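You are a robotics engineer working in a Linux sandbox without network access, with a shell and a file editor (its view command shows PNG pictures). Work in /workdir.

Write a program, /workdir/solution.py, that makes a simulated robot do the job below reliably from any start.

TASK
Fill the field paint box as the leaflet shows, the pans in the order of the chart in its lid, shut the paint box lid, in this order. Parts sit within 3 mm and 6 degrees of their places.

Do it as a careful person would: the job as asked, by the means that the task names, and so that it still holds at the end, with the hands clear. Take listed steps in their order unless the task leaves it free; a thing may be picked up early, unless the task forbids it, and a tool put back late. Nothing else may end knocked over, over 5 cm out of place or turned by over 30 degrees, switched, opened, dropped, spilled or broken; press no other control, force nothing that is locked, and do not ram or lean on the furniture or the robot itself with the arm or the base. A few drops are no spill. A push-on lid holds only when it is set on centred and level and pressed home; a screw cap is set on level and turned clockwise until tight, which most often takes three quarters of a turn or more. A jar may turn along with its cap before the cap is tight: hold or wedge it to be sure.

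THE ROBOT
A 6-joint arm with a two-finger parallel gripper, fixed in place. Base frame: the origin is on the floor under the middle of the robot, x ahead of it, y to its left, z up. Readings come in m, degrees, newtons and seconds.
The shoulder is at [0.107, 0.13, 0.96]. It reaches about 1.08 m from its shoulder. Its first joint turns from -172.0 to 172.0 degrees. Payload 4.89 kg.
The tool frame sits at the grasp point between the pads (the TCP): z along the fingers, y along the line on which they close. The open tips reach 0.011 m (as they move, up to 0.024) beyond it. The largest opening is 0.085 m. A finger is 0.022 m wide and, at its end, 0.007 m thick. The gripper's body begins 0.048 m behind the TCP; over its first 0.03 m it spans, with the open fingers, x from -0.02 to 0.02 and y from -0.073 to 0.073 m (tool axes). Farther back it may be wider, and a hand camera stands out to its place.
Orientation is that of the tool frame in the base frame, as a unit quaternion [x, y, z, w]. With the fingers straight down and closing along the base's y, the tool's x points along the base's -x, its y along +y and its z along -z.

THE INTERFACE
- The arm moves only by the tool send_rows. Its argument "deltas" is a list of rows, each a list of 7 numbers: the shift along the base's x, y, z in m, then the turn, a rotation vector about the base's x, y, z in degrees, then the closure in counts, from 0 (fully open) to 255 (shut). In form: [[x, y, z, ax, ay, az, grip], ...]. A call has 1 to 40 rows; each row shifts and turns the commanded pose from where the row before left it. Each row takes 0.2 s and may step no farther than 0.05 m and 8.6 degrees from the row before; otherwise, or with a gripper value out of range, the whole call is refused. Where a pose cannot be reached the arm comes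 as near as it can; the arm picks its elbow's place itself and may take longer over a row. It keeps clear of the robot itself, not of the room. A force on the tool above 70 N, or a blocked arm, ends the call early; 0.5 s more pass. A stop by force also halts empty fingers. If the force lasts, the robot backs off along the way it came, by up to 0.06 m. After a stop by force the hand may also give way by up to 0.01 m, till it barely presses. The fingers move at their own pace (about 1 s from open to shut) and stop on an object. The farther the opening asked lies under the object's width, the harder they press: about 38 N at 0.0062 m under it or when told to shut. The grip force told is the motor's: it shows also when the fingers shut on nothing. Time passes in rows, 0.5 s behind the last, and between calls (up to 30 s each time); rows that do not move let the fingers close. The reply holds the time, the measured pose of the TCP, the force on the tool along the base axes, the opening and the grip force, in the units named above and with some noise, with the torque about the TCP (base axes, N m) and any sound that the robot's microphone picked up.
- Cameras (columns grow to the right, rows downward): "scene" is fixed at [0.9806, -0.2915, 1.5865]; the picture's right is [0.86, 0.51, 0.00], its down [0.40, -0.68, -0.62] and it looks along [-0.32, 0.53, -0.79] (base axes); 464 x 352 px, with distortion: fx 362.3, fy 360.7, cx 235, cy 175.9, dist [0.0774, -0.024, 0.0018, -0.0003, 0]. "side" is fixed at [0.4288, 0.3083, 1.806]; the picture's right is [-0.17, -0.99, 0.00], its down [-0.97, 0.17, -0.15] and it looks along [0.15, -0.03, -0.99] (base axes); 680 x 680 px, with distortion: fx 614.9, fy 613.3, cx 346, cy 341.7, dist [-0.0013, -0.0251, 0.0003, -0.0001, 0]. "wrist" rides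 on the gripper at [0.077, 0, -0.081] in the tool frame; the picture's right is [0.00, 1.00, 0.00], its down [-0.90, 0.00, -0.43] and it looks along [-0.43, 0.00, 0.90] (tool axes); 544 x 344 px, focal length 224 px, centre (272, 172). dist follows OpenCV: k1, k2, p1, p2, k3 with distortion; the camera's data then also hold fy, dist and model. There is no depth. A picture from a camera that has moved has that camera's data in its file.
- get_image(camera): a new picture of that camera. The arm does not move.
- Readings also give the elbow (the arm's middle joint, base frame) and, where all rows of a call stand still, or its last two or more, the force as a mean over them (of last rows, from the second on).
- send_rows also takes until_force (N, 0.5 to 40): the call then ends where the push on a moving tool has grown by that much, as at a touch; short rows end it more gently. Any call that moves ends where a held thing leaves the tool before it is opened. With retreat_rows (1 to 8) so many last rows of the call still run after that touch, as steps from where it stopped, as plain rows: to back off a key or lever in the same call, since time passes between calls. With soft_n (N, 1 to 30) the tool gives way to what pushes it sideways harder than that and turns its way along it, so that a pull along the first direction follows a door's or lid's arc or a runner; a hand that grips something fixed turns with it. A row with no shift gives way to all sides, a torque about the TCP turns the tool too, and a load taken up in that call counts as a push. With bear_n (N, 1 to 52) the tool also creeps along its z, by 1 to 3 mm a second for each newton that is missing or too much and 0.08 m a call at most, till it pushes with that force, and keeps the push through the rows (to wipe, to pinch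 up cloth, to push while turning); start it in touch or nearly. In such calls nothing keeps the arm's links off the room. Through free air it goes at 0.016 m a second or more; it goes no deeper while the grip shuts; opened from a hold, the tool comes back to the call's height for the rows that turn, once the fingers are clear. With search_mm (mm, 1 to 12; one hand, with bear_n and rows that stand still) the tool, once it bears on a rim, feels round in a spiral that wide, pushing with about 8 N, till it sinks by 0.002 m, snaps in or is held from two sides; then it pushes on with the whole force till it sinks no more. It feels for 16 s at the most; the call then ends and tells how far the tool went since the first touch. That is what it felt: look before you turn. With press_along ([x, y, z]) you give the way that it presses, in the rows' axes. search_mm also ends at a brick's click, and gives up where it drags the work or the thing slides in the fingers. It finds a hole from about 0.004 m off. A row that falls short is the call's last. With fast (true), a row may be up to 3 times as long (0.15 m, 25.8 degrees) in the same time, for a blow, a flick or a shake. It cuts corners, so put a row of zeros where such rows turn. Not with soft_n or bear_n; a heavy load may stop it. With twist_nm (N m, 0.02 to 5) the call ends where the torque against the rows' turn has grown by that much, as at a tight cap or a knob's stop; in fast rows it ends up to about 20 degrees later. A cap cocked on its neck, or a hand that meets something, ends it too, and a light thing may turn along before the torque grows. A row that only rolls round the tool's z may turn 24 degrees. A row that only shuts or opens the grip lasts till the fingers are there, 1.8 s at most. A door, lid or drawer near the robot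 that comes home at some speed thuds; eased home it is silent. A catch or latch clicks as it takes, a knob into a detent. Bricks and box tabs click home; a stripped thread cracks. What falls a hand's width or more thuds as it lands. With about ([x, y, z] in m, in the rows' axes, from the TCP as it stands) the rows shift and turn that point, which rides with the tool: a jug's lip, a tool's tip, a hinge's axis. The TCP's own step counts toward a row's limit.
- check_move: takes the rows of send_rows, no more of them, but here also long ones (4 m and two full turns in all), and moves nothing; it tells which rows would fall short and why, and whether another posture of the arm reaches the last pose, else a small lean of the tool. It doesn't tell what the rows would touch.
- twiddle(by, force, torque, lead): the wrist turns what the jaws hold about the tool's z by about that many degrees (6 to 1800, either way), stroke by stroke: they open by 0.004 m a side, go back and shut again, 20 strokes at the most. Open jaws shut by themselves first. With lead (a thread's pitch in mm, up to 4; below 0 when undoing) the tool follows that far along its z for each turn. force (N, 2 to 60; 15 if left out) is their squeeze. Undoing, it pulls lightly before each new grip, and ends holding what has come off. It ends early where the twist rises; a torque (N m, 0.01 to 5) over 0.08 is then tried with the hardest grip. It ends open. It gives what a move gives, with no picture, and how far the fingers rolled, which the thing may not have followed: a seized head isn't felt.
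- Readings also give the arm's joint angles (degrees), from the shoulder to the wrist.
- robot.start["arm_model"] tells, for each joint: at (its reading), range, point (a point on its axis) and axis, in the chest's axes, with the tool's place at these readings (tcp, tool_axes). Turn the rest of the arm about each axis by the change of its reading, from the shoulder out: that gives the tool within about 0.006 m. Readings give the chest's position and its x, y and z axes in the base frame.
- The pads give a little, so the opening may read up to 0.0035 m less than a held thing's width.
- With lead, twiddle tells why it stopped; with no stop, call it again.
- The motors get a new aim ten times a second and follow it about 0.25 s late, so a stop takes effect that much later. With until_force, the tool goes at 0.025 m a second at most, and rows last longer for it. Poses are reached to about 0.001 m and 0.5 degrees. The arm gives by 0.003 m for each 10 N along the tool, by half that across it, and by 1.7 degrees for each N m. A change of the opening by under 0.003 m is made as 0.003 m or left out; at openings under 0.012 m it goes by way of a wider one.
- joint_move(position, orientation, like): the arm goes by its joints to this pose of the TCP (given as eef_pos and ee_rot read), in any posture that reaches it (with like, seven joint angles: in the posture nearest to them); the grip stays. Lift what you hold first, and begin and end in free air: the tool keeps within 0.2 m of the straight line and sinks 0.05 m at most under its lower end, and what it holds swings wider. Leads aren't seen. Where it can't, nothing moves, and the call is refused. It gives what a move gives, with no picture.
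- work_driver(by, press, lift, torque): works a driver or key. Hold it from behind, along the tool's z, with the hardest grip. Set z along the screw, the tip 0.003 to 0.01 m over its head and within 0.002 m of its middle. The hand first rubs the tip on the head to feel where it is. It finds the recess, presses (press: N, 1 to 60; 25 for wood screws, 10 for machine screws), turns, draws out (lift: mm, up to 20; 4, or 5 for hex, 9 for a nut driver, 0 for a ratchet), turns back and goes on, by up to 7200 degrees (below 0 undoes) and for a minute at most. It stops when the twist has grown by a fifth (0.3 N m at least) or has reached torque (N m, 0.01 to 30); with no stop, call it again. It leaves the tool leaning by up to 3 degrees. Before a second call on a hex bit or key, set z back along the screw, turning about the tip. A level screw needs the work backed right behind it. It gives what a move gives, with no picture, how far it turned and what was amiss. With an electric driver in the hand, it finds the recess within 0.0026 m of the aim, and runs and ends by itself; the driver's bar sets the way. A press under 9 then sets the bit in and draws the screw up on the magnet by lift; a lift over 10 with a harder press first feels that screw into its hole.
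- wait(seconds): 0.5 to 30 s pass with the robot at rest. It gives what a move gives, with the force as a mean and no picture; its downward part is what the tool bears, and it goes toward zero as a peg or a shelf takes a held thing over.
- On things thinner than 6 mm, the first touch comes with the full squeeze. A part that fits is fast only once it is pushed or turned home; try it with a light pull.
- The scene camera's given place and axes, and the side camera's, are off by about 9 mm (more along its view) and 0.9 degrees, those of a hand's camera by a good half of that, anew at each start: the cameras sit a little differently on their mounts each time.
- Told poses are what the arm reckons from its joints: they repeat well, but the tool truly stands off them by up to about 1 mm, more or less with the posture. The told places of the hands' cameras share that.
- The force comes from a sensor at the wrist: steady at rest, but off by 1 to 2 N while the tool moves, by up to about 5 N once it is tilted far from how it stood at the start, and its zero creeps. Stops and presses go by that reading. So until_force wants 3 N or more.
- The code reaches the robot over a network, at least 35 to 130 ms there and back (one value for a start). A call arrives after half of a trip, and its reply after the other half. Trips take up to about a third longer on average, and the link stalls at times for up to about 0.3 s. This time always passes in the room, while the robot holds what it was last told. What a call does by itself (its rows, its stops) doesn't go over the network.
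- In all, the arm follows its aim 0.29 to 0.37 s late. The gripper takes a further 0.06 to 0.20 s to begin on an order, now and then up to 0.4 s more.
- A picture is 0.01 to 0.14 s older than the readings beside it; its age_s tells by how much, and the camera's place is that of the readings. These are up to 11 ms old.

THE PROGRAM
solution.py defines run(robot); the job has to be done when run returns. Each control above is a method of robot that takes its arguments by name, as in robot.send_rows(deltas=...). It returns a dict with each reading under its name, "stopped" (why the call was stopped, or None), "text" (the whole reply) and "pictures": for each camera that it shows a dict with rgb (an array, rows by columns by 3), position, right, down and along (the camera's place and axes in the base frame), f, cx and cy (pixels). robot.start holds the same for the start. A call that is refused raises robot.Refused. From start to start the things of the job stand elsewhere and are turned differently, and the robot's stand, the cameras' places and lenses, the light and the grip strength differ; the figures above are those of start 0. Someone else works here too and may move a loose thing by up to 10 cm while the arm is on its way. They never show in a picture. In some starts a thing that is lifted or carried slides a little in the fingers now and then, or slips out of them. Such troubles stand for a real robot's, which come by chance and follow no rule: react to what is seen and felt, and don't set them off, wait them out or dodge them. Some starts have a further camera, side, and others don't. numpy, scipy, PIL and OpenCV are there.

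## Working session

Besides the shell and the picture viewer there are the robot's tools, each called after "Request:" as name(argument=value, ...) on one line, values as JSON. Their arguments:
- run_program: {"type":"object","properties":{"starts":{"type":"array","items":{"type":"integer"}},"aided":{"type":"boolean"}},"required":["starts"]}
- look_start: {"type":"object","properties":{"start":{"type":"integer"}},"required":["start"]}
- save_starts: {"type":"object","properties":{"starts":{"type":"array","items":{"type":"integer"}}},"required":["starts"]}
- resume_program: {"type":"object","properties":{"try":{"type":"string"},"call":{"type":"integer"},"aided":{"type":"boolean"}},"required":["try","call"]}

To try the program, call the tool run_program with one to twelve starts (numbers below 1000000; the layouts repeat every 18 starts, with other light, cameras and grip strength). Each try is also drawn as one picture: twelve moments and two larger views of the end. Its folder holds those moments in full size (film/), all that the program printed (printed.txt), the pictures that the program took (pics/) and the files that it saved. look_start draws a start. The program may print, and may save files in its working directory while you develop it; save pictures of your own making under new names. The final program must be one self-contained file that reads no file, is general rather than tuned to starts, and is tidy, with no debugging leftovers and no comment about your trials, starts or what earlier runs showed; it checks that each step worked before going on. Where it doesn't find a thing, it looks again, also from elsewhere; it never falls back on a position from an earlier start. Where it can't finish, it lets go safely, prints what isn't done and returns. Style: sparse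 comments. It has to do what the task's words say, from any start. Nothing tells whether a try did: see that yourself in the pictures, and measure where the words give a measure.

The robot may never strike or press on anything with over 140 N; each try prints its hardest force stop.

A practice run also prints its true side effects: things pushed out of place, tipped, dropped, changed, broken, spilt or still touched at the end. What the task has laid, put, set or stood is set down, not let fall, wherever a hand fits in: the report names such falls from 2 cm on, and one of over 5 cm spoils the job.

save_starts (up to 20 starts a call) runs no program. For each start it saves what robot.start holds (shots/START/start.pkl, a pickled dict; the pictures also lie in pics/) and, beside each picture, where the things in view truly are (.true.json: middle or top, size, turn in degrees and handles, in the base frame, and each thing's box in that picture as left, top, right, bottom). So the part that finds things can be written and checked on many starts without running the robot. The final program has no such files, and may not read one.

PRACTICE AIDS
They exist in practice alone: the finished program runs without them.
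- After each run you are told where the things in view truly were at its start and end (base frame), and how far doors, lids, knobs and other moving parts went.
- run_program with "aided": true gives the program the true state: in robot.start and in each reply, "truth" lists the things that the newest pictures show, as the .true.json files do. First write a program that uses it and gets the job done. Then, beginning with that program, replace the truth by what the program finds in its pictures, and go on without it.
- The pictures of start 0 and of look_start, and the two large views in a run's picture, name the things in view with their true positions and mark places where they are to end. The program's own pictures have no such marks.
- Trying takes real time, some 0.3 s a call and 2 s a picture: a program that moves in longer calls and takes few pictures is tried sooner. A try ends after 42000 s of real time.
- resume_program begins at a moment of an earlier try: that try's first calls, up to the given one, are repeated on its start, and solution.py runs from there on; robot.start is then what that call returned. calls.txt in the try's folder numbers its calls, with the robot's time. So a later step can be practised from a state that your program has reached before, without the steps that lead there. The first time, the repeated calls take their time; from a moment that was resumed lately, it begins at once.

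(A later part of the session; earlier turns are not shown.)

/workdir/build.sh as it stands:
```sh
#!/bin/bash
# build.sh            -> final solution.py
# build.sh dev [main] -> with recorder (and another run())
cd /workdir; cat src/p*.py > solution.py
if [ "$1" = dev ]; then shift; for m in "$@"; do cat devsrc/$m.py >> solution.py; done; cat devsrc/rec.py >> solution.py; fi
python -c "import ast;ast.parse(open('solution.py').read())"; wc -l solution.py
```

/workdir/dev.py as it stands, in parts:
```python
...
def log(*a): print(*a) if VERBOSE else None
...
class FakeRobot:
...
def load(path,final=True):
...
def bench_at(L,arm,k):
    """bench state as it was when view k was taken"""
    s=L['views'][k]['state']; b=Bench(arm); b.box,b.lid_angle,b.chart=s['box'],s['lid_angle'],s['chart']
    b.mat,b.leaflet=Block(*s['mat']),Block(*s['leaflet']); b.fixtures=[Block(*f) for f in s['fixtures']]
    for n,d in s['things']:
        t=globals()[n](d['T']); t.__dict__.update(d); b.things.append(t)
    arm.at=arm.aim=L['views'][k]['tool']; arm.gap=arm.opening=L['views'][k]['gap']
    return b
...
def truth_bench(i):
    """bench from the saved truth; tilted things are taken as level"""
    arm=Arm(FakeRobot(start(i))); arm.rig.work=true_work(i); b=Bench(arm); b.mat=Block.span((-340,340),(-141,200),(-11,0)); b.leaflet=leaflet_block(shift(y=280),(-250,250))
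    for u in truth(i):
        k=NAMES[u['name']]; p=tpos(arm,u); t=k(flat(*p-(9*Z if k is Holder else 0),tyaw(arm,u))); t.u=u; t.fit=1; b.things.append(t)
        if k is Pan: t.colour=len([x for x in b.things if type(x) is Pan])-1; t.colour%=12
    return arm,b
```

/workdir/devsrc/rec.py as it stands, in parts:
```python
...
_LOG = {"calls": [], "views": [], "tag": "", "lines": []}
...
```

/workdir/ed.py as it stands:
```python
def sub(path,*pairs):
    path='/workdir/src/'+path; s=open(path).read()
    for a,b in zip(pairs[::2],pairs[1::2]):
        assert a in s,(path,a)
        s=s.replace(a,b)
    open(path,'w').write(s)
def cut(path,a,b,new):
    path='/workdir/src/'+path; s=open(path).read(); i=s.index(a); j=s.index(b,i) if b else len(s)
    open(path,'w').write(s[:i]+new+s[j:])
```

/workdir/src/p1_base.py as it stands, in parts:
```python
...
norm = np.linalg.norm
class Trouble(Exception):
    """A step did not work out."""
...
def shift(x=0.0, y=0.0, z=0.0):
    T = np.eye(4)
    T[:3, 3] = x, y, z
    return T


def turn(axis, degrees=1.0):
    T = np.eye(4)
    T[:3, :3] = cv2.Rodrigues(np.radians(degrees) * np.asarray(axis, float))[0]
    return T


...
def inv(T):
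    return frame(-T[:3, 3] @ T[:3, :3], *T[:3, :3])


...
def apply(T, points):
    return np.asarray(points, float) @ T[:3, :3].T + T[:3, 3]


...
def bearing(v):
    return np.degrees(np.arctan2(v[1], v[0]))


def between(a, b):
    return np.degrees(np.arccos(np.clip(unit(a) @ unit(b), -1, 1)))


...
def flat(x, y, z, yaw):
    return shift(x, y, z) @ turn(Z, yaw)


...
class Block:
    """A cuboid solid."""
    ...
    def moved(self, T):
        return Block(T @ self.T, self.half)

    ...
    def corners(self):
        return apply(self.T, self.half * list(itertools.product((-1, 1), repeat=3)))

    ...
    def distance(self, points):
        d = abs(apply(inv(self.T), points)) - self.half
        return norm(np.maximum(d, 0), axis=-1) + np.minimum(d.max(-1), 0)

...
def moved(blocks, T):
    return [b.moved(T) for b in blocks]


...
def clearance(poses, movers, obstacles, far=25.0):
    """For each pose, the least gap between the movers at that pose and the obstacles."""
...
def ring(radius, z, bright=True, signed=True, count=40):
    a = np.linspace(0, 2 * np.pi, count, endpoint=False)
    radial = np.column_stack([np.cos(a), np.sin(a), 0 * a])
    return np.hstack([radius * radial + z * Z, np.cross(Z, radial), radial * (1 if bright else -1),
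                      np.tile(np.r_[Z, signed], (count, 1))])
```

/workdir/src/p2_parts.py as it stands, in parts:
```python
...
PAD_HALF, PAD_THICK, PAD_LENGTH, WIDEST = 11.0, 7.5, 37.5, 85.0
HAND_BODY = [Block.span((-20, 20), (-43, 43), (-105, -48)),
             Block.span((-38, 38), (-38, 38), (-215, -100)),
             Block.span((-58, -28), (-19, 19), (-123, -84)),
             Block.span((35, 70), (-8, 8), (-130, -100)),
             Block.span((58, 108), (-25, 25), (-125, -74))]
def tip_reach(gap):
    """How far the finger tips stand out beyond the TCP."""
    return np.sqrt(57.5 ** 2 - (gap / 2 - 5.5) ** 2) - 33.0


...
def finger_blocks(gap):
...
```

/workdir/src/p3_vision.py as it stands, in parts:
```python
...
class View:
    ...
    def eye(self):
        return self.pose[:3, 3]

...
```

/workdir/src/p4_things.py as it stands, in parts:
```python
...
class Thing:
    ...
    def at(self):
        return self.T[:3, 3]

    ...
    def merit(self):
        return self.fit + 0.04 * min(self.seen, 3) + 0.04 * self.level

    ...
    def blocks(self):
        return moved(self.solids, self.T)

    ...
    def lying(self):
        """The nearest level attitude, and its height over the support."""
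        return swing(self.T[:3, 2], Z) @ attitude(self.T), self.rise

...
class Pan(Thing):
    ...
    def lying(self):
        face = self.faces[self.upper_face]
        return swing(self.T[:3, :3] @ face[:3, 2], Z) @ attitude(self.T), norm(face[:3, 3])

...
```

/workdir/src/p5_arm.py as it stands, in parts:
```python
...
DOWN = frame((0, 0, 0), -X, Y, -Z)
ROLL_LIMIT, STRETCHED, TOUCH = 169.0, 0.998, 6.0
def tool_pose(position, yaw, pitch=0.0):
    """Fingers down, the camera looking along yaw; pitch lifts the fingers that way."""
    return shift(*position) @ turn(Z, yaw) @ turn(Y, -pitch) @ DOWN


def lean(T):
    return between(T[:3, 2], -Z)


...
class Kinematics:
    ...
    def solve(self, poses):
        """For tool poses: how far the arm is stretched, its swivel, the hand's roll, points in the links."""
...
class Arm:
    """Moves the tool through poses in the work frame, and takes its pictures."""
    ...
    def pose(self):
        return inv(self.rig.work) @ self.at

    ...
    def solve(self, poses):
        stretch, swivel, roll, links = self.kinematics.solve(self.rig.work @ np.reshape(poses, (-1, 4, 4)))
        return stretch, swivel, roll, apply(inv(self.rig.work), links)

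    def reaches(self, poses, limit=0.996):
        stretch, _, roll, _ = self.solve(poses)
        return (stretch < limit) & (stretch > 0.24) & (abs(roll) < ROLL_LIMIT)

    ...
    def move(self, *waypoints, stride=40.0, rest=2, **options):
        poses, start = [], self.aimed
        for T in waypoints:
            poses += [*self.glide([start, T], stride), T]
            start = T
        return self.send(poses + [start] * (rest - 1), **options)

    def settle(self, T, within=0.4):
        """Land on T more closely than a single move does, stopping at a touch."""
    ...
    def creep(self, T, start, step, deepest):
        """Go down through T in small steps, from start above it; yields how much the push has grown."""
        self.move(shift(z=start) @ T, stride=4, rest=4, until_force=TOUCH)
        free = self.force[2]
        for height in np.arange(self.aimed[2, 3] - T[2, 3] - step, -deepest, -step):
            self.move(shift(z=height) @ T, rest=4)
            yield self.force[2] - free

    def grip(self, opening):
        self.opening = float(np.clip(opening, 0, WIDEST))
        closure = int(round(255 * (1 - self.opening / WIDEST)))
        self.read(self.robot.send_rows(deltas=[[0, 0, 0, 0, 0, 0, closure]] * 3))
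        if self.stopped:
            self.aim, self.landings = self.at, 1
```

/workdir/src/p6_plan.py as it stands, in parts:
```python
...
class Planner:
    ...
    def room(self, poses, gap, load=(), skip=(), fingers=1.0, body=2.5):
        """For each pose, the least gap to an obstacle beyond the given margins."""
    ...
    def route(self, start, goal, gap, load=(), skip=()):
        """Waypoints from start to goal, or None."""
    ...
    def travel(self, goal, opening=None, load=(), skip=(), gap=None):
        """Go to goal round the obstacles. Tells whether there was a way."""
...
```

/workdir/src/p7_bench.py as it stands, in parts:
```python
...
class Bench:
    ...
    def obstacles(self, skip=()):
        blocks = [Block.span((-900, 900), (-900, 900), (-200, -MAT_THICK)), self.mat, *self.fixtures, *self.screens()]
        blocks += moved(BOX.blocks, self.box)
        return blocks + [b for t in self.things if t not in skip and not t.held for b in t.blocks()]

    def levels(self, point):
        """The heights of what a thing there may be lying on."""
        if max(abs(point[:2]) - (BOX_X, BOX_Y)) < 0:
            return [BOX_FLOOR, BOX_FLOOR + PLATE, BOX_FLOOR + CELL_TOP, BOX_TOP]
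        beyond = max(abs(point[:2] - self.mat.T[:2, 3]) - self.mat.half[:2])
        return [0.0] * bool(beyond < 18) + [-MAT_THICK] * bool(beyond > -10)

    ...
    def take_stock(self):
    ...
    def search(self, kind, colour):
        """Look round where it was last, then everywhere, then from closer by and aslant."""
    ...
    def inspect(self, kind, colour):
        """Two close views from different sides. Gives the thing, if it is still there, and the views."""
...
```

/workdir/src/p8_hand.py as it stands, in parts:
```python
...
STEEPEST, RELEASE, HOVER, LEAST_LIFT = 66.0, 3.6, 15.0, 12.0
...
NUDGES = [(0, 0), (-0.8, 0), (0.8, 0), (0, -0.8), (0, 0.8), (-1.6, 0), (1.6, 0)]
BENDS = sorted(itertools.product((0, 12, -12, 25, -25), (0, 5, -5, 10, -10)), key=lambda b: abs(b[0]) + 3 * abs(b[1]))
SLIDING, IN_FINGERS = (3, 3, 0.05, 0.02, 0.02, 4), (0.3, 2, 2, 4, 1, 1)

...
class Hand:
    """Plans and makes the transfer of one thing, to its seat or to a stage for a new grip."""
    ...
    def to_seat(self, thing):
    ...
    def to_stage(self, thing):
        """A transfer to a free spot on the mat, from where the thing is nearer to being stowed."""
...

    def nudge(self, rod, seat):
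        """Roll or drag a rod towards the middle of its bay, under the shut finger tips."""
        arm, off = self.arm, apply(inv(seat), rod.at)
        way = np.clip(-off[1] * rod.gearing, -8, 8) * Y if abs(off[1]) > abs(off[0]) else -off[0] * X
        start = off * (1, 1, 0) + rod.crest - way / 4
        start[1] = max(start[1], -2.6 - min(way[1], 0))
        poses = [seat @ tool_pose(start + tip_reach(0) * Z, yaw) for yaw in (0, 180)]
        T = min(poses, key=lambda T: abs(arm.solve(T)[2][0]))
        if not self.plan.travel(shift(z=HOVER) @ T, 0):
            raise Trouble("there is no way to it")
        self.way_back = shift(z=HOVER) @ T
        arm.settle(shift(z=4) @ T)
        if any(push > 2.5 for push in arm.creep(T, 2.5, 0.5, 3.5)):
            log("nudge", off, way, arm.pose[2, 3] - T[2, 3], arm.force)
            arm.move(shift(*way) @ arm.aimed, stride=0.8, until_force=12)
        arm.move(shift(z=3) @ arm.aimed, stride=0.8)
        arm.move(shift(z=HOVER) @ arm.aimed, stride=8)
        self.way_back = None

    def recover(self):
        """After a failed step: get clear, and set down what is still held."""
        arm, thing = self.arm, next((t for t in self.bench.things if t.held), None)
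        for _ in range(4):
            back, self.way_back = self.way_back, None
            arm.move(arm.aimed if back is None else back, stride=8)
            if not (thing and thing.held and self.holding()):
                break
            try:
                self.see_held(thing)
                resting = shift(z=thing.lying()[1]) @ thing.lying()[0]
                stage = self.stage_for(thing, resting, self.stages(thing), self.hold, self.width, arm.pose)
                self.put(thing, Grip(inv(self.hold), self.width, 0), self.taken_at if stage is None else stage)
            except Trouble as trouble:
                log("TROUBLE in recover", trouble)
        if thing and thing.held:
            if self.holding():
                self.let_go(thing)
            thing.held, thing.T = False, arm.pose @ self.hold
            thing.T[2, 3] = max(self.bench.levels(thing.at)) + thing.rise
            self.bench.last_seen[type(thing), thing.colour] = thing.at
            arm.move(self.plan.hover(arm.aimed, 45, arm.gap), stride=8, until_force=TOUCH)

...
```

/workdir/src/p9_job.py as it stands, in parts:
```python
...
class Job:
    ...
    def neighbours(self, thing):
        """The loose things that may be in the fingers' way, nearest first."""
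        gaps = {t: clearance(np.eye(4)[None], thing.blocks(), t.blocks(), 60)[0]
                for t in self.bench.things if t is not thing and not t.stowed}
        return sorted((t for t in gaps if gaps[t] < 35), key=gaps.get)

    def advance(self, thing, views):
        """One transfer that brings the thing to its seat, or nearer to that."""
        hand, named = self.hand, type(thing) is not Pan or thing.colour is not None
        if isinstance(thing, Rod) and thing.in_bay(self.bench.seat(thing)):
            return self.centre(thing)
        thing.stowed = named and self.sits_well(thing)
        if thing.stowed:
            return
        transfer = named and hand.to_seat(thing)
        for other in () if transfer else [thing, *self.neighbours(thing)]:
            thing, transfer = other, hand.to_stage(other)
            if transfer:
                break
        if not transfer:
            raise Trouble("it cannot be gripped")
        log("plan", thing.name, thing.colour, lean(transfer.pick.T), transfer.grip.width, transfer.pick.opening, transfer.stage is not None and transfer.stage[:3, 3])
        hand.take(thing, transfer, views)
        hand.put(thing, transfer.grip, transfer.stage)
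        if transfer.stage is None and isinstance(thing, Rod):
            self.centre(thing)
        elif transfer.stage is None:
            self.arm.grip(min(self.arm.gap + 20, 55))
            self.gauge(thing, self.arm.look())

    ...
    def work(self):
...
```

```bash
cd /workdir && awk '/== paint pan 0/{f=1} /== paint pan 1 /{f=0} f' runs/018_start13/log.txt | grep -v track | cut -c1-150; grep -B6 -A6 "could not be lifted" runs/018_start13/log.txt runs/018_start15/log.txt -h | grep -v track | cut -c1-150
```

```text
c75 v30 == paint pan 0 (None [-361.3 72.4 -1.4] 0.99 2 False 96.35)
c75 v30 plan paint pan None 36.35 30.00 46.00 [-290.0 50.0 6.0]
c77 v31 pregrasp 1.00 [-0.1 0.2 0.0] [0.3 -0.3 -0.1]
c80 v31 gripped 30.00 20.40 [-0.2 1.6 -1.6] 30.00 30.00
c81 v32 held 0.40 [-4.2 0.1 3.1] [0.0 -0.0 0.1] 30.00 20.40
c81 v32 held 0.54 [-0.1 -0.1 -1.3] [0.3 4.1 -0.5] 30.00 20.40
c82 v32 drop 0.70 0.30 [-0.0 -0.6 -0.0]
c84 v33 held 0.45 [-0.6 0.0 -0.3] [0.1 9.9 -0.1] 30.00 20.00
c84 v33 drop 0.70 0.30 [-0.0 -0.6 -0.0]
c92 v33 down False [0.5 0.8 -0.6] [0.8 -0.3 0.7] 4.00
c98 v35 == paint pan 0 (None [-289.7 50.2 5.8] 0.82 2 False 174.11)
c98 v35 plan paint pan None 47.97 30.00 46.00 [-290.0 50.0 10.0]
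c100 v36 pregrasp 0.74 [1.5 -0.1 -0.1] [0.8 -0.3 -5.2]
c108 v36 gripped 30.50 20.10 [1.6 -4.4 1.4] 30.00 30.00
c109 v37 held 0.56 [1.2 0.2 -1.4] [0.2 0.0 0.2] 30.50 20.10
c109 v37 held 0.59 [0.5 0.0 -0.6] [0.0 1.0 0.1] 30.50 20.10
c110 v37 drop 0.73 0.30 [-0.3 -0.5 -0.0]
c112 v38 held 0.82 [0.8 0.1 0.3] [-0.9 4.0 1.8] 30.50 20.40
c112 v38 SLID
c112 v38 drop 1.17 0.30 [-0.7 3.6 -0.0]
c116 v38 down True [-0.2 -0.7 2.5] [0.2 -0.6 0.6] 3.53
c123 v40 == paint pan 0 (None [-289.0 49.2 9.2] 1.00 2 False 88.54)
c123 v40 plan paint pan None 48.54 30.00 46.00 [-290.0 50.0 6.0]
c125 v41 pregrasp 1.00 [0.1 0.3 0.4] [0.3 -0.8 -0.2]
c128 v41 gripped 30.00 20.30 [1.5 -4.5 1.3] 30.00 30.00
c129 v42 held 0.63 [3.7 0.0 -4.2] [0.1 0.0 0.1] 30.00 20.30
c129 v42 held 0.63 [0.5 0.0 -0.8] [-0.3 -0.6 0.5] 30.00 20.30
c130 v42 TROUBLE it sits badly in the fingers
c132 v43 held 0.69 [-0.0 0.2 -1.6] [-0.2 8.5 0.5] 30.00 20.20
c132 v43 SLID
c132 v43 TROUBLE in recover it sits badly in the fingers
c134 v44 held 0.73 [0.9 0.3 -1.4] [0.1 -0.7 0.4] 30.00 20.40
c134 v44 TROUBLE in recover it sits badly in the fingers
c136 v45 held 0.70 [0.7 0.2 -1.0] [-0.0 -0.5 0.4] 30.00 20.00
c136 v45 TROUBLE in recover it sits badly in the fingers
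c138 v46 held 0.65 [1.1 0.0 -1.5] [-0.0 -0.3 0.2] 30.00 20.40
c138 v46 TROUBLE in recover it sits badly in the fingers
c145 v48 == paint pan 0 (None [-289.1 50.7 10.0] 1.00 2 True 90.00)
c145 v48 plan paint pan None 50.00 30.00 46.00 [-290.0 50.0 6.0]
c147 v49 pregrasp 1.00 [0.3 -0.3 0.0] [-0.0 -0.0 0.3]
c154 v49 TROUBLE the fingers met something
c159 v51 == paint pan 0 (None [-289.2 50.4 10.1] 1.00 2 False 81.96)
c159 v51 plan paint pan None 26.96 30.00 46.00 [-290.0 50.0 6.0]
c161 v52 pregrasp 0.63 [-1.5 0.6 -0.1] [0.1 -0.8 0.4]
c165 v52 gripped 30.00 20.20 [0.5 -3.1 0.3] 30.00 30.00
c166 v53 held 0.46 [-2.7 -0.3 1.4] [-0.1 -0.0 -0.2] 30.00 20.20
c166 v53 held 0.96 [4.8 0.2 -7.7] [0.2 0.7 0.1] 30.00 20.20
c167 v53 drop 3.14 0.30 [-0.0 -0.8 0.0]
c169 v54 held 1.00 [-5.2 0.0 6.4] [0.2 -7.1 -0.1] 30.00 20.00
c169 v54 drop 3.14 0.30 [-0.0 -0.8 0.0]
c177 v54 down True [-1.1 -0.5 3.9] [0.6 0.1 0.8] 1.56
c184 v56 == paint pan 0 (0 [-289.3 50.0 6.0] 1.00 2 True 0.00)
c184 v56 plan paint pan 0 0.00 30 46 False
c186 v57 pregrasp 1.00 [-0.2 -0.2 0.0] [0.0 0.0 0.1]
c192 v57 gripped 30.00 20.30 [0.6 -0.4 -0.2] 30 30
c193 v58 held 0.95 [-0.4 0.1 -0.0] [-0.0 -0.0 0.1] 30.00 20.30
c193 v58 held 0.97 [0.1 0.1 -0.9] [0.1 -1.0 0.2] 30.00 20.30
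c194 v58 drop 0.63 0.30 [-0.0 0.2 0.0]
c196 v59 held 0.98 [0.6 0.0 -0.8] [-0.1 -0.4 0.0] 30.00 20.10
c196 v59 drop 0.63 0.30 [-0.0 0.2 0.0]
c199 v59 down False [-0.6 -0.6 0.3] [0.5 0.1 -0.1] 4.07
c203 v60 verify 1.00 [-0.2 -0.0 0.4] (0.43 1.72)
c247 v74 == paint pan 3 (3 [57.1 -116.3 6.0] 1.00 2 True 0.00)
c247 v74 plan paint pan 3 0.00 30 46 False
c249 v75 pregrasp 1.00 [0.2 0.1 0.0] [0.0 -0.0 -0.0]
c254 v75 gripped 30.00 20.40 [0.6 -1.6 0.4] 30 30
c255 v76 held 0.97 [-0.7 0.2 -0.0] [0.0 -0.0 0.1] 30.00 20.40
c255 v76 held 0.97 [-0.4 0.2 -0.6] [0.3 -1.7 0.2] 30.00 20.40
c256 v76 TROUBLE it could not be lifted
c262 v78 == paint pan 3 (3 [57.0 -117.2 6.0] 0.94 2 True 0.00)
c262 v78 plan paint pan 3 0.00 30 46 False
c264 v79 pregrasp 1.00 [0.4 -0.1 0.0] [0.0 -0.0 0.0]
c267 v79 gripped 30.00 20.10 [1.0 -0.8 -0.1] 30 30
c268 v80 held 0.95 [-0.1 0.2 -0.0] [0.0 -0.0 0.2] 30.00 20.10
c268 v80 held 1.00 [0.4 0.2 -0.9] [-0.0 -2.0 0.3] 30.00 20.10
--
c467 v128 == sponge None (None [294.2 25.0 8.5] 1.00 2 True 0.00)
c467 v128 plan sponge None 0.00 44 60 False
c469 v129 pregrasp 1.00 [0.0 -0.0 -0.0] [0.0 0.0 -0.2]
c472 v129 gripped 32.80 4.70 [-0.8 -0.5 0.9] 44 44
c473 v130 held 0.50 [0.4 0.0 0.0] [-0.0 0.0 -0.1] 32.80 4.70
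c473 v130 held 0.55 [-0.3 -0.0 1.2] [-0.1 2.7 0.0] 32.80 4.70
c474 v130 TROUBLE it could not be lifted
c480 v132 == sponge None (None [293.6 25.5 8.5] 0.99 2 True 0.00)
c480 v132 plan sponge None 0.00 44 60 False
c482 v133 pregrasp 1.00 [-0.1 -0.1 -0.0] [0.0 0.0 0.1]
c486 v133 gripped 38.10 13.20 [-1.1 -0.1 1.5] 44 44
c487 v134 held 0.39 [0.5 0.0 0.0] [-0.0 0.0 -0.1] 38.10 13.20
c487 v134 held 0.61 [-0.2 0.0 1.4] [0.0 3.3 -0.1] 38.10 13.20
```

```bash
cd /workdir && cat > t_map.py <<'E'
from dev import *
img=np.full((700,1100,3),255,np.uint8)
P=lambda p:(int(550+p[0]),int(450-p[1]))
cv2.rectangle(img,P((-340,200)),P((340,-141)),(200,200,200),1); cv2.rectangle(img,P((-108,74)),P((108,-74)),(0,0,0),1); cv2.rectangle(img,P((-108,145)),P((108,74)),(150,150,150),1)
col={Pan:(255,0,0),Tube:(0,160,0),Cup:(0,0,255),Sponge:(0,200,255),Brush:(120,0,120),Holder:(0,0,0)}
for i in range(18):
    arm,b=truth_bench(i); s=apply(inv(arm.rig.work),arm.kinematics.shoulder); print(i,s.round(),end='; ')
    for t in b.things:
        cv2.circle(img,P(t.at),4,col[type(t)],-1 if t.u['tilt']>60 else 1)
        if t.at[1]>140 and type(t) not in(Brush,Holder): cv2.putText(img,str(i),P(t.at+(5,0,0)),0,0.35,(0,0,0))
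cv2.imwrite('v/a.png',img)
E
timeout 200 python t_map.py; for r in 014 015 017 018; do for d in runs/${r}_start*; do grep -A18 "== water cup" $d/log.txt | grep verify | head -1 | cut -d' ' -f4-7 | tr '\n' ';'; done; done
```

```text
0 [-263. -585.  209.]; 1 [-263. -684.  209.]; 2 [ -63. -584.  209.]; 3 [-213. -635.  209.]; 4 [ -48. -635.  209.]; 5 [ -64. -634.  209.]; 6 [-214. -635.  209.]; 7 [-263. -635.  209.]; 8 [ -63. -685.  209.]; 9 [-213. -584.  209.]; 10 [ -64. -635.  209.]; 11 [ 245. -567.  209.]; 12 [-113. -635.  209.]; 13 [-213. -584.  209.]; 14 [-214. -635.  209.]; 15 [ -63. -535.  209.]; 16 [-113. -635.  209.]; 17 [-113. -684.  209.]; 0.85 [0.4 -0.6 0.5];0.90 [0.4 -0.1 -0.2];0.88 [-0.6 -1.4 -0.3];0.89 [0.1 0.3 0.1];0.83 [-0.6 0.0 -0.2];0.88 [-0.8 -0.1 0.3];0.89 [-0.1 -0.1 0.1];0.94 [0.5 -0.7 -0.1];0.82 [0.2 -0.2 -0.0];0.84 [-0.2 -0.1 -0.0];0.84 [0.1 -0.4 -0.2];0.87 [0.4 -0.3 0.1];0.90 [-0.7 -0.7 0.0];0.88 [-0.1 -0.2 0.0];0.82 [-1.7 0.3 0.1];0.88 [0.7 0.5 -0.0];0.86 [-0.3 0.1 0.1];0.75 [0.5 0.3 -0.0];0.82 [-0.2 -0.4 -0.1];0.86 [0.8 -0.4 0.1];0.82 [-1.3 0.1 0.1];
```

View /workdir/v/a.png

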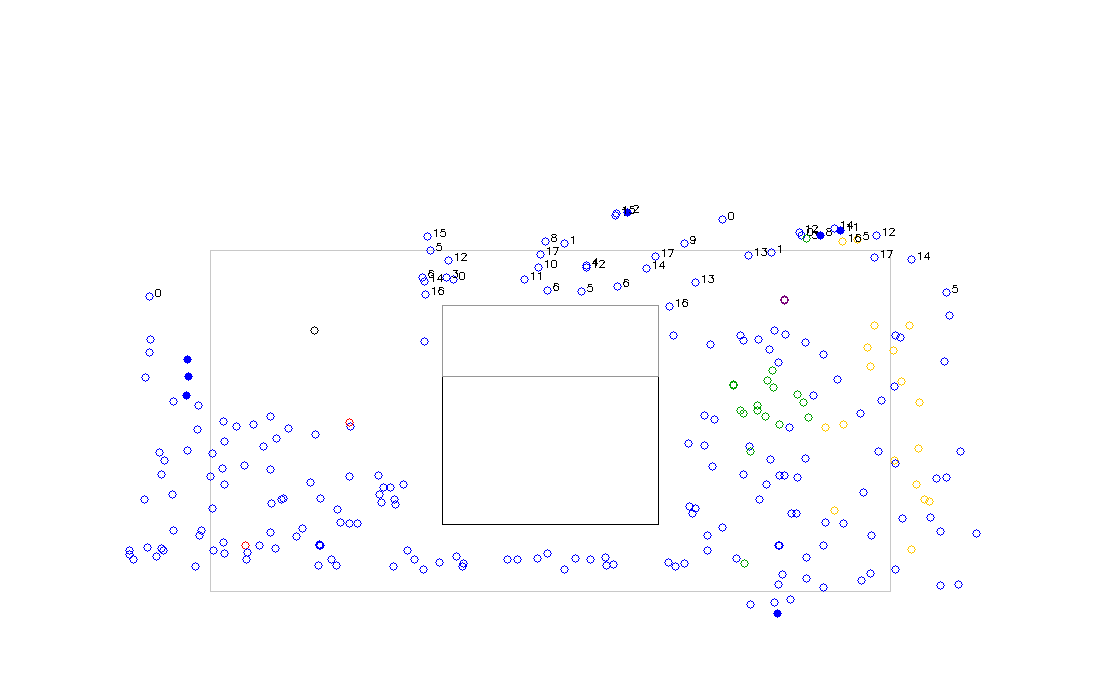

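```bash
cd /workdir && cat > mk_scenes.py <<'E'
from dev import *
S={}
for d in sorted(glob.glob('runs/01[4578]_start*')):
    n=int(d.split('start')[1]); L=pickle.load(open(d+'/log.pkl','rb'))
    k=next(i for i,v in enumerate(L['views']) if v['state'] and any(t[1]['stowed'] for t in v['state']['things']))
    st={a:b for a,b in L['start'].items() if a!='truth'}; st['pictures']={'wrist':{a:b for a,b in st['pictures']['wrist'].items() if a!='rgb'}}
    S[n]=dict(start=st,work=L['work'],mount=L['mount'],light=L['light'],views=[L['views'][k]])
    print(n,Block(*L['views'][k]['state']['leaflet']).corners()[[0,4]][:,:2].round().ravel(),end='; ')
pickle.dump(S,open('/workdir/scenes.pkl','wb'))
E
timeout 500 python mk_scenes.py
cat > t_mc.py <<'E'
from dev import *
S=pickle.load(open('/workdir/scenes.pkl','rb'))
def scene(n):
    L=S[n]; arm=Arm(FakeRobot(L['start'])); arm.rig.work,arm.rig.mount,arm.rig.light=L['work'],L['mount'],L['light']
    b=bench_at(L,arm,0); b.things=[t for t in b.things if type(t) is Holder]
    arm.at=arm.aim=arm.rig.work@tool_pose((-200,-20,160),90); arm.gap=arm.opening=45
    return arm,b
def make(seed,region):
    r=np.random.default_rng(seed); n=int(r.choice(list(S))); arm,b=scene(n)
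    kind,xs,ys=region
    while True:
        x,y=r.uniform(*xs),r.uniform(*ys); t=kind(flat(x,y,0,r.uniform(0,360))); t.colour=3 if kind is Pan else None
        if kind is Pan and r.random()<0.15: t.T=t.T@turn([X,Y][r.integers(2)],r.choice([90,-90]))
        z=0 if y<b.mat.T[1,3]+b.mat.half[1] and abs(x)<340 else -11
        t.T[2,3]=z+t.lying()[1]; t.level=True; t.fit=1
        if kind is Tube: t.T[2,3]+=1
        if clearance(np.eye(4)[None],moved(t.blocks(),shift(z=0.5)),b.obstacles())[0]>0: break
    b.things.append(t); return n,arm,b,Hand(b),t
REG={'behind':(Pan,(-130,150),(155,240)),'under':(Pan,(-130,130),(95,155)),'right':(Pan,(150,430),(130,240)),'tube':(Tube,(120,380),(100,230)),'sponge':(Sponge,(220,420),(60,230)),'cup':(Cup,(-400,-130),(-130,200)),'left':(Pan,(-480,-330),(-140,200))}
if __name__=='__main__':
    reg=sys.argv[1]; bad=0; out=[]; seeds=range(int(sys.argv[2]),int(sys.argv[3]))
    for seed in seeds:
        n,arm,b,h,t=make(seed,REG[reg]); t0=time.time()
        r=h.to_seat(t) or h.to_stage(t)
        if not r: bad+=1; print(f' FAIL {reg} seed {seed} layout {n} at {t.at.round()} yaw {bearing(t.T[:3,0]):.0f} tilt {between(t.T[:3,2],Z):.0f} {time.time()-t0:.0f}s',flush=True)
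        out.append(time.time()-t0)
    print(reg,'failed',bad,'of',len(seeds),'mean time',np.mean(out).round(1),'max',np.max(out).round(),flush=True)
E
export OMP_NUM_THREADS=1 OPENBLAS_NUM_THREADS=1; (timeout 520 python t_mc.py behind 0 40 > /tmp/mc1.txt 2>&1 &) ; (timeout 520 sh -c 'for r in right tube sponge cup left; do python t_mc.py $r 0 20; done' > /tmp/mc2.txt 2>&1 ); cat /tmp/mc1.txt /tmp/mc2.txt
```

```text
0 [-236.  338.  211.  349.]; 2 [-256.  371.  217.  351.]; 4 [-159.  394.  361.  342.]; 7 [-102.  399.  381.  278.]; 1 [-249.  415.  304.  289.]; 17 [-157.  287.  289.  363.]; 3 [-83. 329. 360. 347.]; 5 [-244.  363.  270.  373.]; 6 [-120.  331.  323.  316.]; 8 [-220.  322.  220.  349.]; 9 [-100.  384.  339.  319.]; 17 [-157.  285.  288.  365.]; 3 [-82. 330. 360. 347.]; 6 [-119.  331.  323.  316.]; 10 [-80. 404. 393. 257.]; 11 [-229.  242.  262.  415.]; 12 [-256.  392.  184.  282.]; 13 [-201.  347.  312.  358.]; 14 [-199.  349.  246.  358.]; 15 [-179.  297.  267.  355.]; 16 [-135.  355.  305.  359.];  FAIL behind seed 16 layout 8 at [ -9. 163.   6.] yaw 125 tilt 0 6s
right failed 0 of 20 mean time 1.5 max 2.0
tube failed 0 of 20 mean time 1.8 max 9.0
sponge failed 0 of 20 mean time 1.0 max 2.0
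cup failed 0 of 20 mean time 1.1 max 2.0
left failed 0 of 20 mean time 0.9 max 2.0
```

```bash
cd /workdir && sleep 100; cat /tmp/mc1.txt; export OMP_NUM_THREADS=1 OPENBLAS_NUM_THREADS=1; (timeout 450 python t_mc.py behind 40 120 > /tmp/mc3.txt 2>&1 &) ; timeout 450 python t_mc.py under 0 30; cat /tmp/mc3.txt
```

```text
 FAIL behind seed 16 layout 8 at [ -9. 163.   6.] yaw 125 tilt 0 6s
behind failed 1 of 40 mean time 4.2 max 25.0
 FAIL under seed 6 layout 6 at [-41. 117.   6.] yaw 135 tilt 0 6s
 FAIL under seed 9 layout 5 at [-55. 131.   6.] yaw -80 tilt 0 6s
 FAIL under seed 14 layout 4 at [-36. 137.   6.] yaw -50 tilt 0 8s
 FAIL under seed 21 layout 17 at [ 28. 138.   6.] yaw 32 tilt 0 6s
 FAIL under seed 23 layout 0 at [ 37. 103.   6.] yaw 41 tilt 0 9s
 FAIL under seed 24 layout 3 at [-25. 129.   6.] yaw -178 tilt 0 6s
 FAIL under seed 26 layout 14 at [-69.  99.   6.] yaw -103 tilt 0 11s
 FAIL under seed 27 layout 0 at [-48. 102.   6.] yaw 116 tilt 0 13s
under failed 8 of 30 mean time 4.9 max 13.0
 FAIL behind seed 54 layout 17 at [ 15. 162.  15.] yaw -152 tilt 90 6s
 FAIL behind seed 64 layout 8 at [ 17. 161.   6.] yaw 115 tilt 0 6s
 FAIL behind seed 74 layout 7 at [ 17. 155.   6.] yaw -91 tilt 0 7s
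```

```bash
cd /workdir && cat /tmp/mc3.txt; python - <<'E'
from ed import *
sub('p8_hand.py','BENDS = sorted(itertools.product((0, 12, -12, 25, -25), (0, 5, -5, 10, -10)), key=lambda b: abs(b[0]) + 3 * abs(b[1]))',
'''BENDS = sorted(itertools.product((0, 12, -12, 25, -25, 38, -38), (0, 5, -5, 10, -10)),
               key=lambda bend: abs(bend[0]) + 3 * abs(bend[1]))''')
E
cat > t_mc2.py <<'E'
from t_mc import *
import dev
for a in sys.argv[1:]:
    reg,seed=a.split(':'); n,arm,b,h,t=make(int(seed),REG[reg]); t0=time.time()
    r=h.to_seat(t) or h.to_stage(t)
    print(a,n,t.at.round(),f'{time.time()-t0:.0f}s',r and f'lean {lean(r.pick.T):.0f} w {r.grip.width:.0f} rise {r.pick.rise:.0f}',flush=True)
    if not r:
        # any tool attitude that touches the pan at all?
        P=np.array([tool_pose(t.at,y,p)@turn(Z,s)@shift(z=-tip_reach(36)) for y in range(0,360,10) for p in range(0,76,5) for s in (0,180,90,-90,20,-20,160,-160)])
        P=P[arm.reaches(P)]; ob=b.obstacles([t]); links=arm.solve(P)[3]
        f=clearance(P,finger_blocks(36),[o for o in ob if o.corners()[:,2].max()>1]); bo=clearance(P,HAND_BODY,ob); li=np.min([o.distance(links).min(1)-72 for o in ob if o.half.max()>60],0)
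        m=np.min([f,bo-2.5,li],0); i=np.argsort(-m)[:3]; print('   free',(m>0).sum(),[(round(f[k]),round(bo[k]),round(li[k]),round(lean(P[k])),P[k][:3,2].round(2)) for k in i])
E
export OMP_NUM_THREADS=1 OPENBLAS_NUM_THREADS=1; (timeout 400 python t_mc2.py behind:16 behind:54 behind:64 behind:74 under:6 under:9 > /tmp/a.txt 2>&1 &); timeout 400 python t_mc2.py under:14 under:21 under:23 under:24 under:26 under:27; sleep 20; cat /tmp/a.txt
```

```text
 FAIL behind seed 54 layout 17 at [ 15. 162.  15.] yaw -152 tilt 90 6s
 FAIL behind seed 64 layout 8 at [ 17. 161.   6.] yaw 115 tilt 0 6s
 FAIL behind seed 74 layout 7 at [ 17. 155.   6.] yaw -91 tilt 0 7s
under:14 4 [-36. 137.   6.] 16s None
   free 5 [(6, 12, 6, 55, array([ 0.71, -0.41, -0.57])), (6, 12, 6, 55, array([ 0.71, -0.41, -0.57])), (3, 8, 32, 45, array([ 0.54, -0.45, -0.71]))]
under:21 17 [ 28. 138.   6.] 13s None
   free 0 [(-10, -10, 6, 60, array([-0.43,  0.75, -0.5 ])), (10, -11, 58, 20, array([ 0.17, -0.3 , -0.94])), (-14, 0, 7, 55, array([ 0.  ,  0.82, -0.57]))]
under:23 0 [ 37. 103.   6.] 19s None
   free 0 [(-4, -3, 16, 50, array([ 0.38, -0.66, -0.64])), (8, -4, 31, 45, array([ 0.24, -0.66, -0.71])), (6, -5, 16, 50, array([ 0.38, -0.66, -0.64]))]
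under:24 3 [-25. 129.   6.] 16s None
   free 0 [(6, 12, 0, 55, array([ 0.63, -0.53, -0.57])), (6, 8, 0, 55, array([ 0.63, -0.53, -0.57])), (-1, 11, 6, 50, array([ 0.59, -0.49, -0.64]))]
under:26 14 [-69.  99.   6.] 20s None
   free 0 [(-5, 0, 21, 45, array([ 0.54, -0.45, -0.71])), (-7, -4, -2, 55, array([ 0.71, -0.41, -0.57])), (-7, 1, 10, 50, array([ 0.66, -0.38, -0.64]))]
under:27 0 [-48. 102.   6.] 15s None
   free 0 [(5, -2, 42, 45, array([ 0.12, -0.7 , -0.71])), (-5, -2, 42, 45, array([ 0.12, -0.7 , -0.71])), (-5, -3, 23, 50, array([ 0.38, -0.66, -0.64]))]
behind:16 8 [ -9. 163.   6.] 14s None
   free 0 [(3, -1, 13, 40, array([ 0.6 , -0.22, -0.77])), (10, -4, 13, 40, array([ 0.6 , -0.22, -0.77])), (3, -4, 38, 30, array([ 0.43, -0.25, -0.87]))]
behind:54 17 [ 15. 162.  15.] 15s None
   free 0 [(2, 0, 6, 45, array([ 0.66, -0.24, -0.71])), (7, 4, -5, 50, array([ 0.72, -0.26, -0.64])), (12, 3, -5, 50, array([ 0.72, -0.26, -0.64]))]
behind:64 8 [ 17. 161.   6.] 15s None
   free 1 [(5, 3, 1, 45, array([ 0.66, -0.24, -0.71])), (11, 1, 1, 45, array([ 0.66, -0.24, -0.71])), (-4, 0, 48, 25, array([ 0.32, -0.27, -0.91]))]
behind:74 7 [ 17. 155.   6.] 16s lean 35 w 34 rise 37
under:6 6 [-41. 117.   6.] 16s None
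   free 0 [(-5, 5, -3, 55, array([ 0.63, -0.53, -0.57])), (-5, 5, -3, 55, array([ 0.63, -0.53, -0.57])), (-4, -5, 24, 45, array([ 0.45, -0.54, -0.71]))]
under:9 5 [-55. 131.   6.] 17s None
   free 0 [(0, 2, 31, 45, array([ 0.54, -0.45, -0.71])), (5, 0, 46, 40, array([ 0.41, -0.49, -0.77])), (12, -2, 31, 45, array([ 0.54, -0.45, -0.71]))]
```

```bash
cd /workdir && cat /tmp/mc3.txt | tail -2; cat > t_mc3.py <<'E'
from t_mc import *
A=np.array([turn(Z,y)@turn(Y,-p)@DOWN@turn(Z,s) for y in range(0,360,10) for p in range(0,71,5) for s in range(0,360,30)])
for a in sys.argv[1:]:
    reg,seed=a.split(':'); n,arm,b,h,t=make(int(seed),REG[reg]); t0=time.time(); ob=b.obstacles([t]); s=f'{a} {n} {t.at.round()}'
    top=max(c[2] for c in t.blocks()[0].corners())
    for gap in (0,45,85):
        C=np.vstack([f.corners() for f in finger_blocks(gap)]); W=A[:,:3,:3]@C.T; low=W[np.arange(len(A)),:,W[:,2].argmin(1)]
        best=[]
        for d in ((0,0),(-7,0),(7,0),(0,7),(-5,5)):
            P=A.copy(); P[:,:3,3]=np.array([t.at[0]+d[0],t.at[1]+d[1],top])-low; P=P[arm.reaches(P)]
            m=b.plan.room(P,gap,skip=[t]); best.append(((m>0).sum(),round(m.max(),1)))
        s+=f' | gap {gap}: {max(best)[0]} {max(x[1] for x in best)}'
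    print(s,flush=True)
E
export OMP_NUM_THREADS=1 OPENBLAS_NUM_THREADS=1; timeout 400 python t_mc3.py behind:16 behind:54 behind:64 behind:74 under:6 under:9 under:14 under:21 under:23 under:24 under:26 under:27
```

```text
 FAIL behind seed 103 layout 8 at [-67. 170.   6.] yaw -50 tilt 0 11s
behind failed 4 of 80 mean time 4.9 max 25.0
behind:16 8 [ -9. 163.   6.] | gap 0: 0 -2.2 | gap 45: 9 6.6 | gap 85: 302 11.0
behind:54 17 [ 15. 162.  15.] | gap 0: 10 10.1 | gap 45: 19 9.9 | gap 85: 149 12.4
behind:64 8 [ 17. 161.   6.] | gap 0: 0 -3.6 | gap 45: 6 4.4 | gap 85: 263 11.0
behind:74 7 [ 17. 155.   6.] | gap 0: 10 9.7 | gap 45: 15 11.0 | gap 85: 165 11.0
under:6 6 [-41. 117.   6.] | gap 0: 3 2.7 | gap 45: 2 4.1 | gap 85: 0 -0.1
under:9 5 [-55. 131.   6.] | gap 0: 12 9.5 | gap 45: 12 6.9 | gap 85: 19 9.7
under:14 4 [-36. 137.   6.] | gap 0: 3 4.3 | gap 45: 6 9.1 | gap 85: 29 11.0
under:21 17 [ 28. 138.   6.] | gap 0: 0 -6.9 | gap 45: 0 -4.6 | gap 85: 1 1.9
under:23 0 [ 37. 103.   6.] | gap 0: 0 -2.6 | gap 45: 0 -3.6 | gap 85: 0 -0.2
under:24 3 [-25. 129.   6.] | gap 0: 0 -0.3 | gap 45: 3 8.1 | gap 85: 11 7.8
under:26 14 [-69.  99.   6.] | gap 0: 0 -2.2 | gap 45: 2 1.5 | gap 85: 0 -0.7
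under:27 0 [-48. 102.   6.] | gap 0: 0 -2.6 | gap 45: 1 0.6 | gap 85: 1 0.4
```

```bash
cd /workdir && python - <<'E'
from ed import *
cut('p8_hand.py','    def nudge(self, rod, seat):','    def recover(self):','''    def stroke(self, T, way, gap, height):
        """From that height over T, press lightly on what lies under the finger tip, and draw it that way."""
        arm = self.arm
        if not self.plan.travel(shift(z=height) @ T, gap):
            raise Trouble("there is no way to it")
        self.way_back = shift(z=height) @ T
        arm.settle(shift(z=4) @ T)
        if any(push > 2.5 for push in arm.creep(T, 2.5, 0.5, 3.5)):
            log("stroke", way, arm.pose[2, 3] - T[2, 3], arm.force, gap, lean(T))
            arm.move(shift(*way) @ arm.aimed, stride=max(0.8, norm(way) / 20), until_force=12)
        arm.move(shift(z=3) @ arm.aimed, stride=0.8)
        arm.move(shift(z=height - 3) @ arm.aimed, stride=8)
        self.way_back = None

    def nudge(self, rod, seat):
        """Roll or draw a rod towards the middle of its bay."""
        off = apply(inv(seat), rod.at)
        way = np.clip(-off[1] * rod.gearing, -8, 8) * Y if abs(off[1]) > abs(off[0]) else -off[0] * X
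        start = off * (1, 1, 0) + rod.crest - way / 4
        start[1] = max(start[1], -2.6 - min(way[1], 0))
        poses = [seat @ tool_pose(start + tip_reach(0) * Z, yaw) for yaw in (0, 180)]
        self.stroke(min(poses, key=lambda T: abs(self.arm.solve(T)[2][0])), way, 0, HOVER + 3)

    def ease(self, poses, gap, thing):
        """For each pose, the least of its margins in room, in reach and in roll."""
        stretch, _, roll, _ = self.arm.solve(poses)
        ease = np.minimum(1000 * (STRETCHED - stretch), ROLL_LIMIT - abs(roll))
        if ease.max() > 0:
            ease[ease > 0] = np.minimum(ease[ease > 0], self.plan.room(poses[ease > 0], gap, skip=[thing]))
        return ease

    def drags(self, thing, gap):
        """The strokes by which one finger tip can draw the thing along, each with its merit."""
        poses, solids = ATTITUDES.copy(), moved(thing.blocks(), shift(z=1.5))
        corners = poses[:, :3, :3] @ np.vstack([b.corners() for b in finger_blocks(gap)]).T
        crest = np.r_[thing.at[:2], 2 * thing.at[2] - thing.lowest]
        poses[:, :3, 3] = crest - corners[np.arange(len(poses)), :, corners[:, 2].argmin(1)]
        ease = np.minimum(*[self.ease(shift(z=z) @ poses, gap, thing) for z in (0, DRAG_HEIGHT)])
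        for way in DRAG_LENGTH * ring(1, 0, count=24)[:, :3]:
            steps = np.array([shift(*k * way) for k in np.linspace(0.25, 1, 4)])
            if (clearance(steps, solids, self.bench.obstacles([thing])).min() > 0
                    and min(self.bench.levels(thing.at + way)) >= min(self.bench.levels(thing.at))):
                for i in np.argsort(-ease)[:min(8, (ease > 0).sum())]:
                    later = self.ease(np.r_[steps, steps[-1:] @ shift(z=DRAG_HEIGHT)] @ poses[i], gap, thing)
                    if later.min() > 0:
                        outwards = abs(thing.at[0] + way[0]) - abs(thing.at[0])
                        yield later[-1] + min(ease[i], 6) + 0.2 * outwards, poses[i], way, gap

    def drag(self, thing):
        """Draw a thing that cannot be gripped to where the hand has more room."""
        options = sorted((d for gap in (WIDEST, WIDEST / 2) for d in self.drags(thing, gap)), key=lambda d: -d[0])
        for _, T, way, gap in options[:12:2]:
            if self.plan.route(self.arm.aimed, shift(z=DRAG_HEIGHT) @ T, max(gap, self.arm.gap)):
                self.stroke(T, way, gap, DRAG_HEIGHT)
                thing.T = shift(*way) @ thing.T
                return
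        raise Trouble("it cannot be gripped")

''')
sub('p8_hand.py','SLIDING, IN_FINGERS =','''ATTITUDES = np.array([tool_pose((0, 0, 0), yaw, pitch) @ turn(Z, spin)
                      for yaw in range(0, 360, 10) for pitch in range(0, 66, 5) for spin in range(0, 360, 30)])
DRAG_LENGTH, DRAG_HEIGHT = 35.0, 7.0
SLIDING, IN_FINGERS =''')
cut('p9_job.py','        transfer = named and hand.to_seat(thing)','        log("plan"','''        transfer = named and hand.to_seat(thing)
        for other in () if transfer else [thing, *self.neighbours(thing)]:
            transfer = hand.to_stage(other)
            if transfer:
                thing = other
                break
        if not transfer:
            return hand.drag(thing)
''')
E
cat > t_mc4.py <<'E'
from t_mc import *
def stroke(self,T,way,gap,h): 
    print(f'   drag {way[:2].round()} gap {gap} lean {lean(T):.0f}',end=''); self.arm.at=self.arm.aim=self.arm.rig.work@shift(*way+h*Z)@T; self.arm.gap=self.arm.opening=gap
    w=self.plan.route(self.arm.aimed,tool_pose((-200,-20,160),90),gap); print(' out',w is not None,end='')
    self.arm.at=self.arm.aim=self.arm.rig.work@tool_pose((-200,-20,160),90); self.arm.gap=self.arm.opening=45
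Hand.stroke=stroke
for a in sys.argv[1:]:
    reg,seed=a.split(':'); n,arm,b,h,t=make(int(seed),REG[reg]); t0=time.time(); print(a,n,t.at.round(),end='')
    for k in range(4):
        try: h.drag(t)
        except Trouble as e: print('  ',e,end=''); break
        if h.to_seat(t) or h.to_stage(t): print('  GRIP',end=''); break
    print(f' {time.time()-t0:.0f}s',flush=True)
E
export OMP_NUM_THREADS=1 OPENBLAS_NUM_THREADS=1; (timeout 500 python t_mc4.py behind:16 behind:54 behind:64 behind:103 under:6 under:9 > /tmp/a.txt 2>&1 &); timeout 500 python t_mc4.py under:14 under:21 under:23 under:24 under:26 under:27; sleep 45; cat /tmp/a.txt
```

```text
under:14 4 [-36. 137.   6.]   drag [-34.   9.] gap 85.0 lean 30 out True  GRIP 19s
under:21 17 [ 28. 138.   6.]   it cannot be gripped 3s
under:23 0 [ 37. 103.   6.]   it cannot be gripped 5s
under:24 3 [-25. 129.   6.]   drag [-35.   0.] gap 85.0 lean 45 out True   drag [-30.  18.] gap 42.5 lean 55 out True  GRIP 34s
under:26 14 [-69.  99.   6.]   it cannot be gripped 5s
under:27 0 [-48. 102.   6.]   it cannot be gripped 5s
behind:16 8 [ -9. 163.   6.]   drag [-34.   9.] gap 85.0 lean 0 out True   drag [-34.   9.] gap 85.0 lean 15 out True  GRIP 37s
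behind:54 17 [ 15. 162.  15.]   drag [35.  0.] gap 85.0 lean 50 out True   drag [34.  9.] gap 85.0 lean 45 out True  GRIP 48s
```

```bash
cd /workdir && cat /tmp/a.txt | tail -4; cat > t_moves.py <<'E'
from dev import *
for d in sorted(glob.glob('runs/01[4578]_start*')):
    n=int(d.split('start')[1]); arm,b=truth_bench(n); P=np.array([t.at for t in b.things]); s=''; st=[]; seen=[]
    for l in open(d+'/log.txt'):
        m=re.search(r'== (.*?) \(\S+ \[(.*?)\]',l); q=re.search(r' plan .*\[(.*?)\]',l)
        if q: st.append(np.array(q[1].split(),float))
        if m and 'cup' not in m[1] and 'holder' not in m[1]:
            p=np.array(m[2].split(),float); seen.append(p)
            if norm((P-p)[:,:2],axis=1).min()>12 and all(norm((p-x)[:2])>12 for x in st) and max(abs(p[:2])-(108,74))>0: s+=f' {m[1][-6:]}{p[:2].round()}'
    un=[t.at[:2].round() for t in b.things if type(t) not in(Cup,Holder) and min(norm((t.at-p)[:2]) for p in seen)>12]
    if s or un: print(d[5:],s,'from',*un)
E
timeout 300 python t_moves.py
```

```text
behind:64 8 [ 17. 161.   6.]   drag [34.  9.] gap 85.0 lean 40 out True   drag [35.  0.] gap 85.0 lean 0 out True  GRIP 33s
behind:103 8 [-67. 170.   6.]   drag [-34.   9.] gap 85.0 lean 0 out True  GRIP 14s
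under:6 6 [-41. 117.   6.]   it cannot be gripped 4s
under:9 5 [-55. 131.   6.]   drag [-34.   9.] gap 42.5 lean 60 out True  GRIP 10s
014_start2   pan 9[-97. 161.] from
015_start1   pan 3[ -6. 291.]  pan 3[ -6. 291.] from [ 14. 207.]
015_start17   pan 6[292.  10.] pan 10[-147.    3.] pan 10[-147.    4.] pan 10[-148.    4.] from
015_start6  pan 11[149.  19.] h None[231. 136.] from
015_start8   pan 3[ -51. -110.] from [  40. -109.]
018_start10   pan 8[ 44. 167.] from
018_start11   pan 0[-385.  146.] from
018_start14   pan 1[264.  37.] from
018_start15   pan 7[-143.  -98.] from [-230.  -96.]
```

```bash
cd /workdir && cat > devsrc/dragtest.py <<'E'


def run(robot):
    job = Job(robot); b = job.bench
    b.take_stock()
    pans = [t for t in b.things if type(t) is Pan and t.colour is not None]
    chosen = sorted(pans, key=lambda t: abs(t.at[0]) - 2 * t.at[1])[:2] + [t for t in pans if t.at[2] < 0][:1]
    for t in chosen:
        for _ in range(2):
            try:
                t, v = b.inspect(Pan, t.colour); p = t.at.copy()
                job.hand.drag(t); want = t.at.copy()
                t, v = b.inspect(Pan, t.colour)
                print("from", p.round(), "want", (want - p).round(), "got", (t.at - p).round(), [l for l in _LOG["lines"] if "stroke" in l][-1:])
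            except Trouble as e:
                print("trouble", e); job.hand.recover()
E
./build.sh dev dragtest
```

```text
2306 solution.py
```

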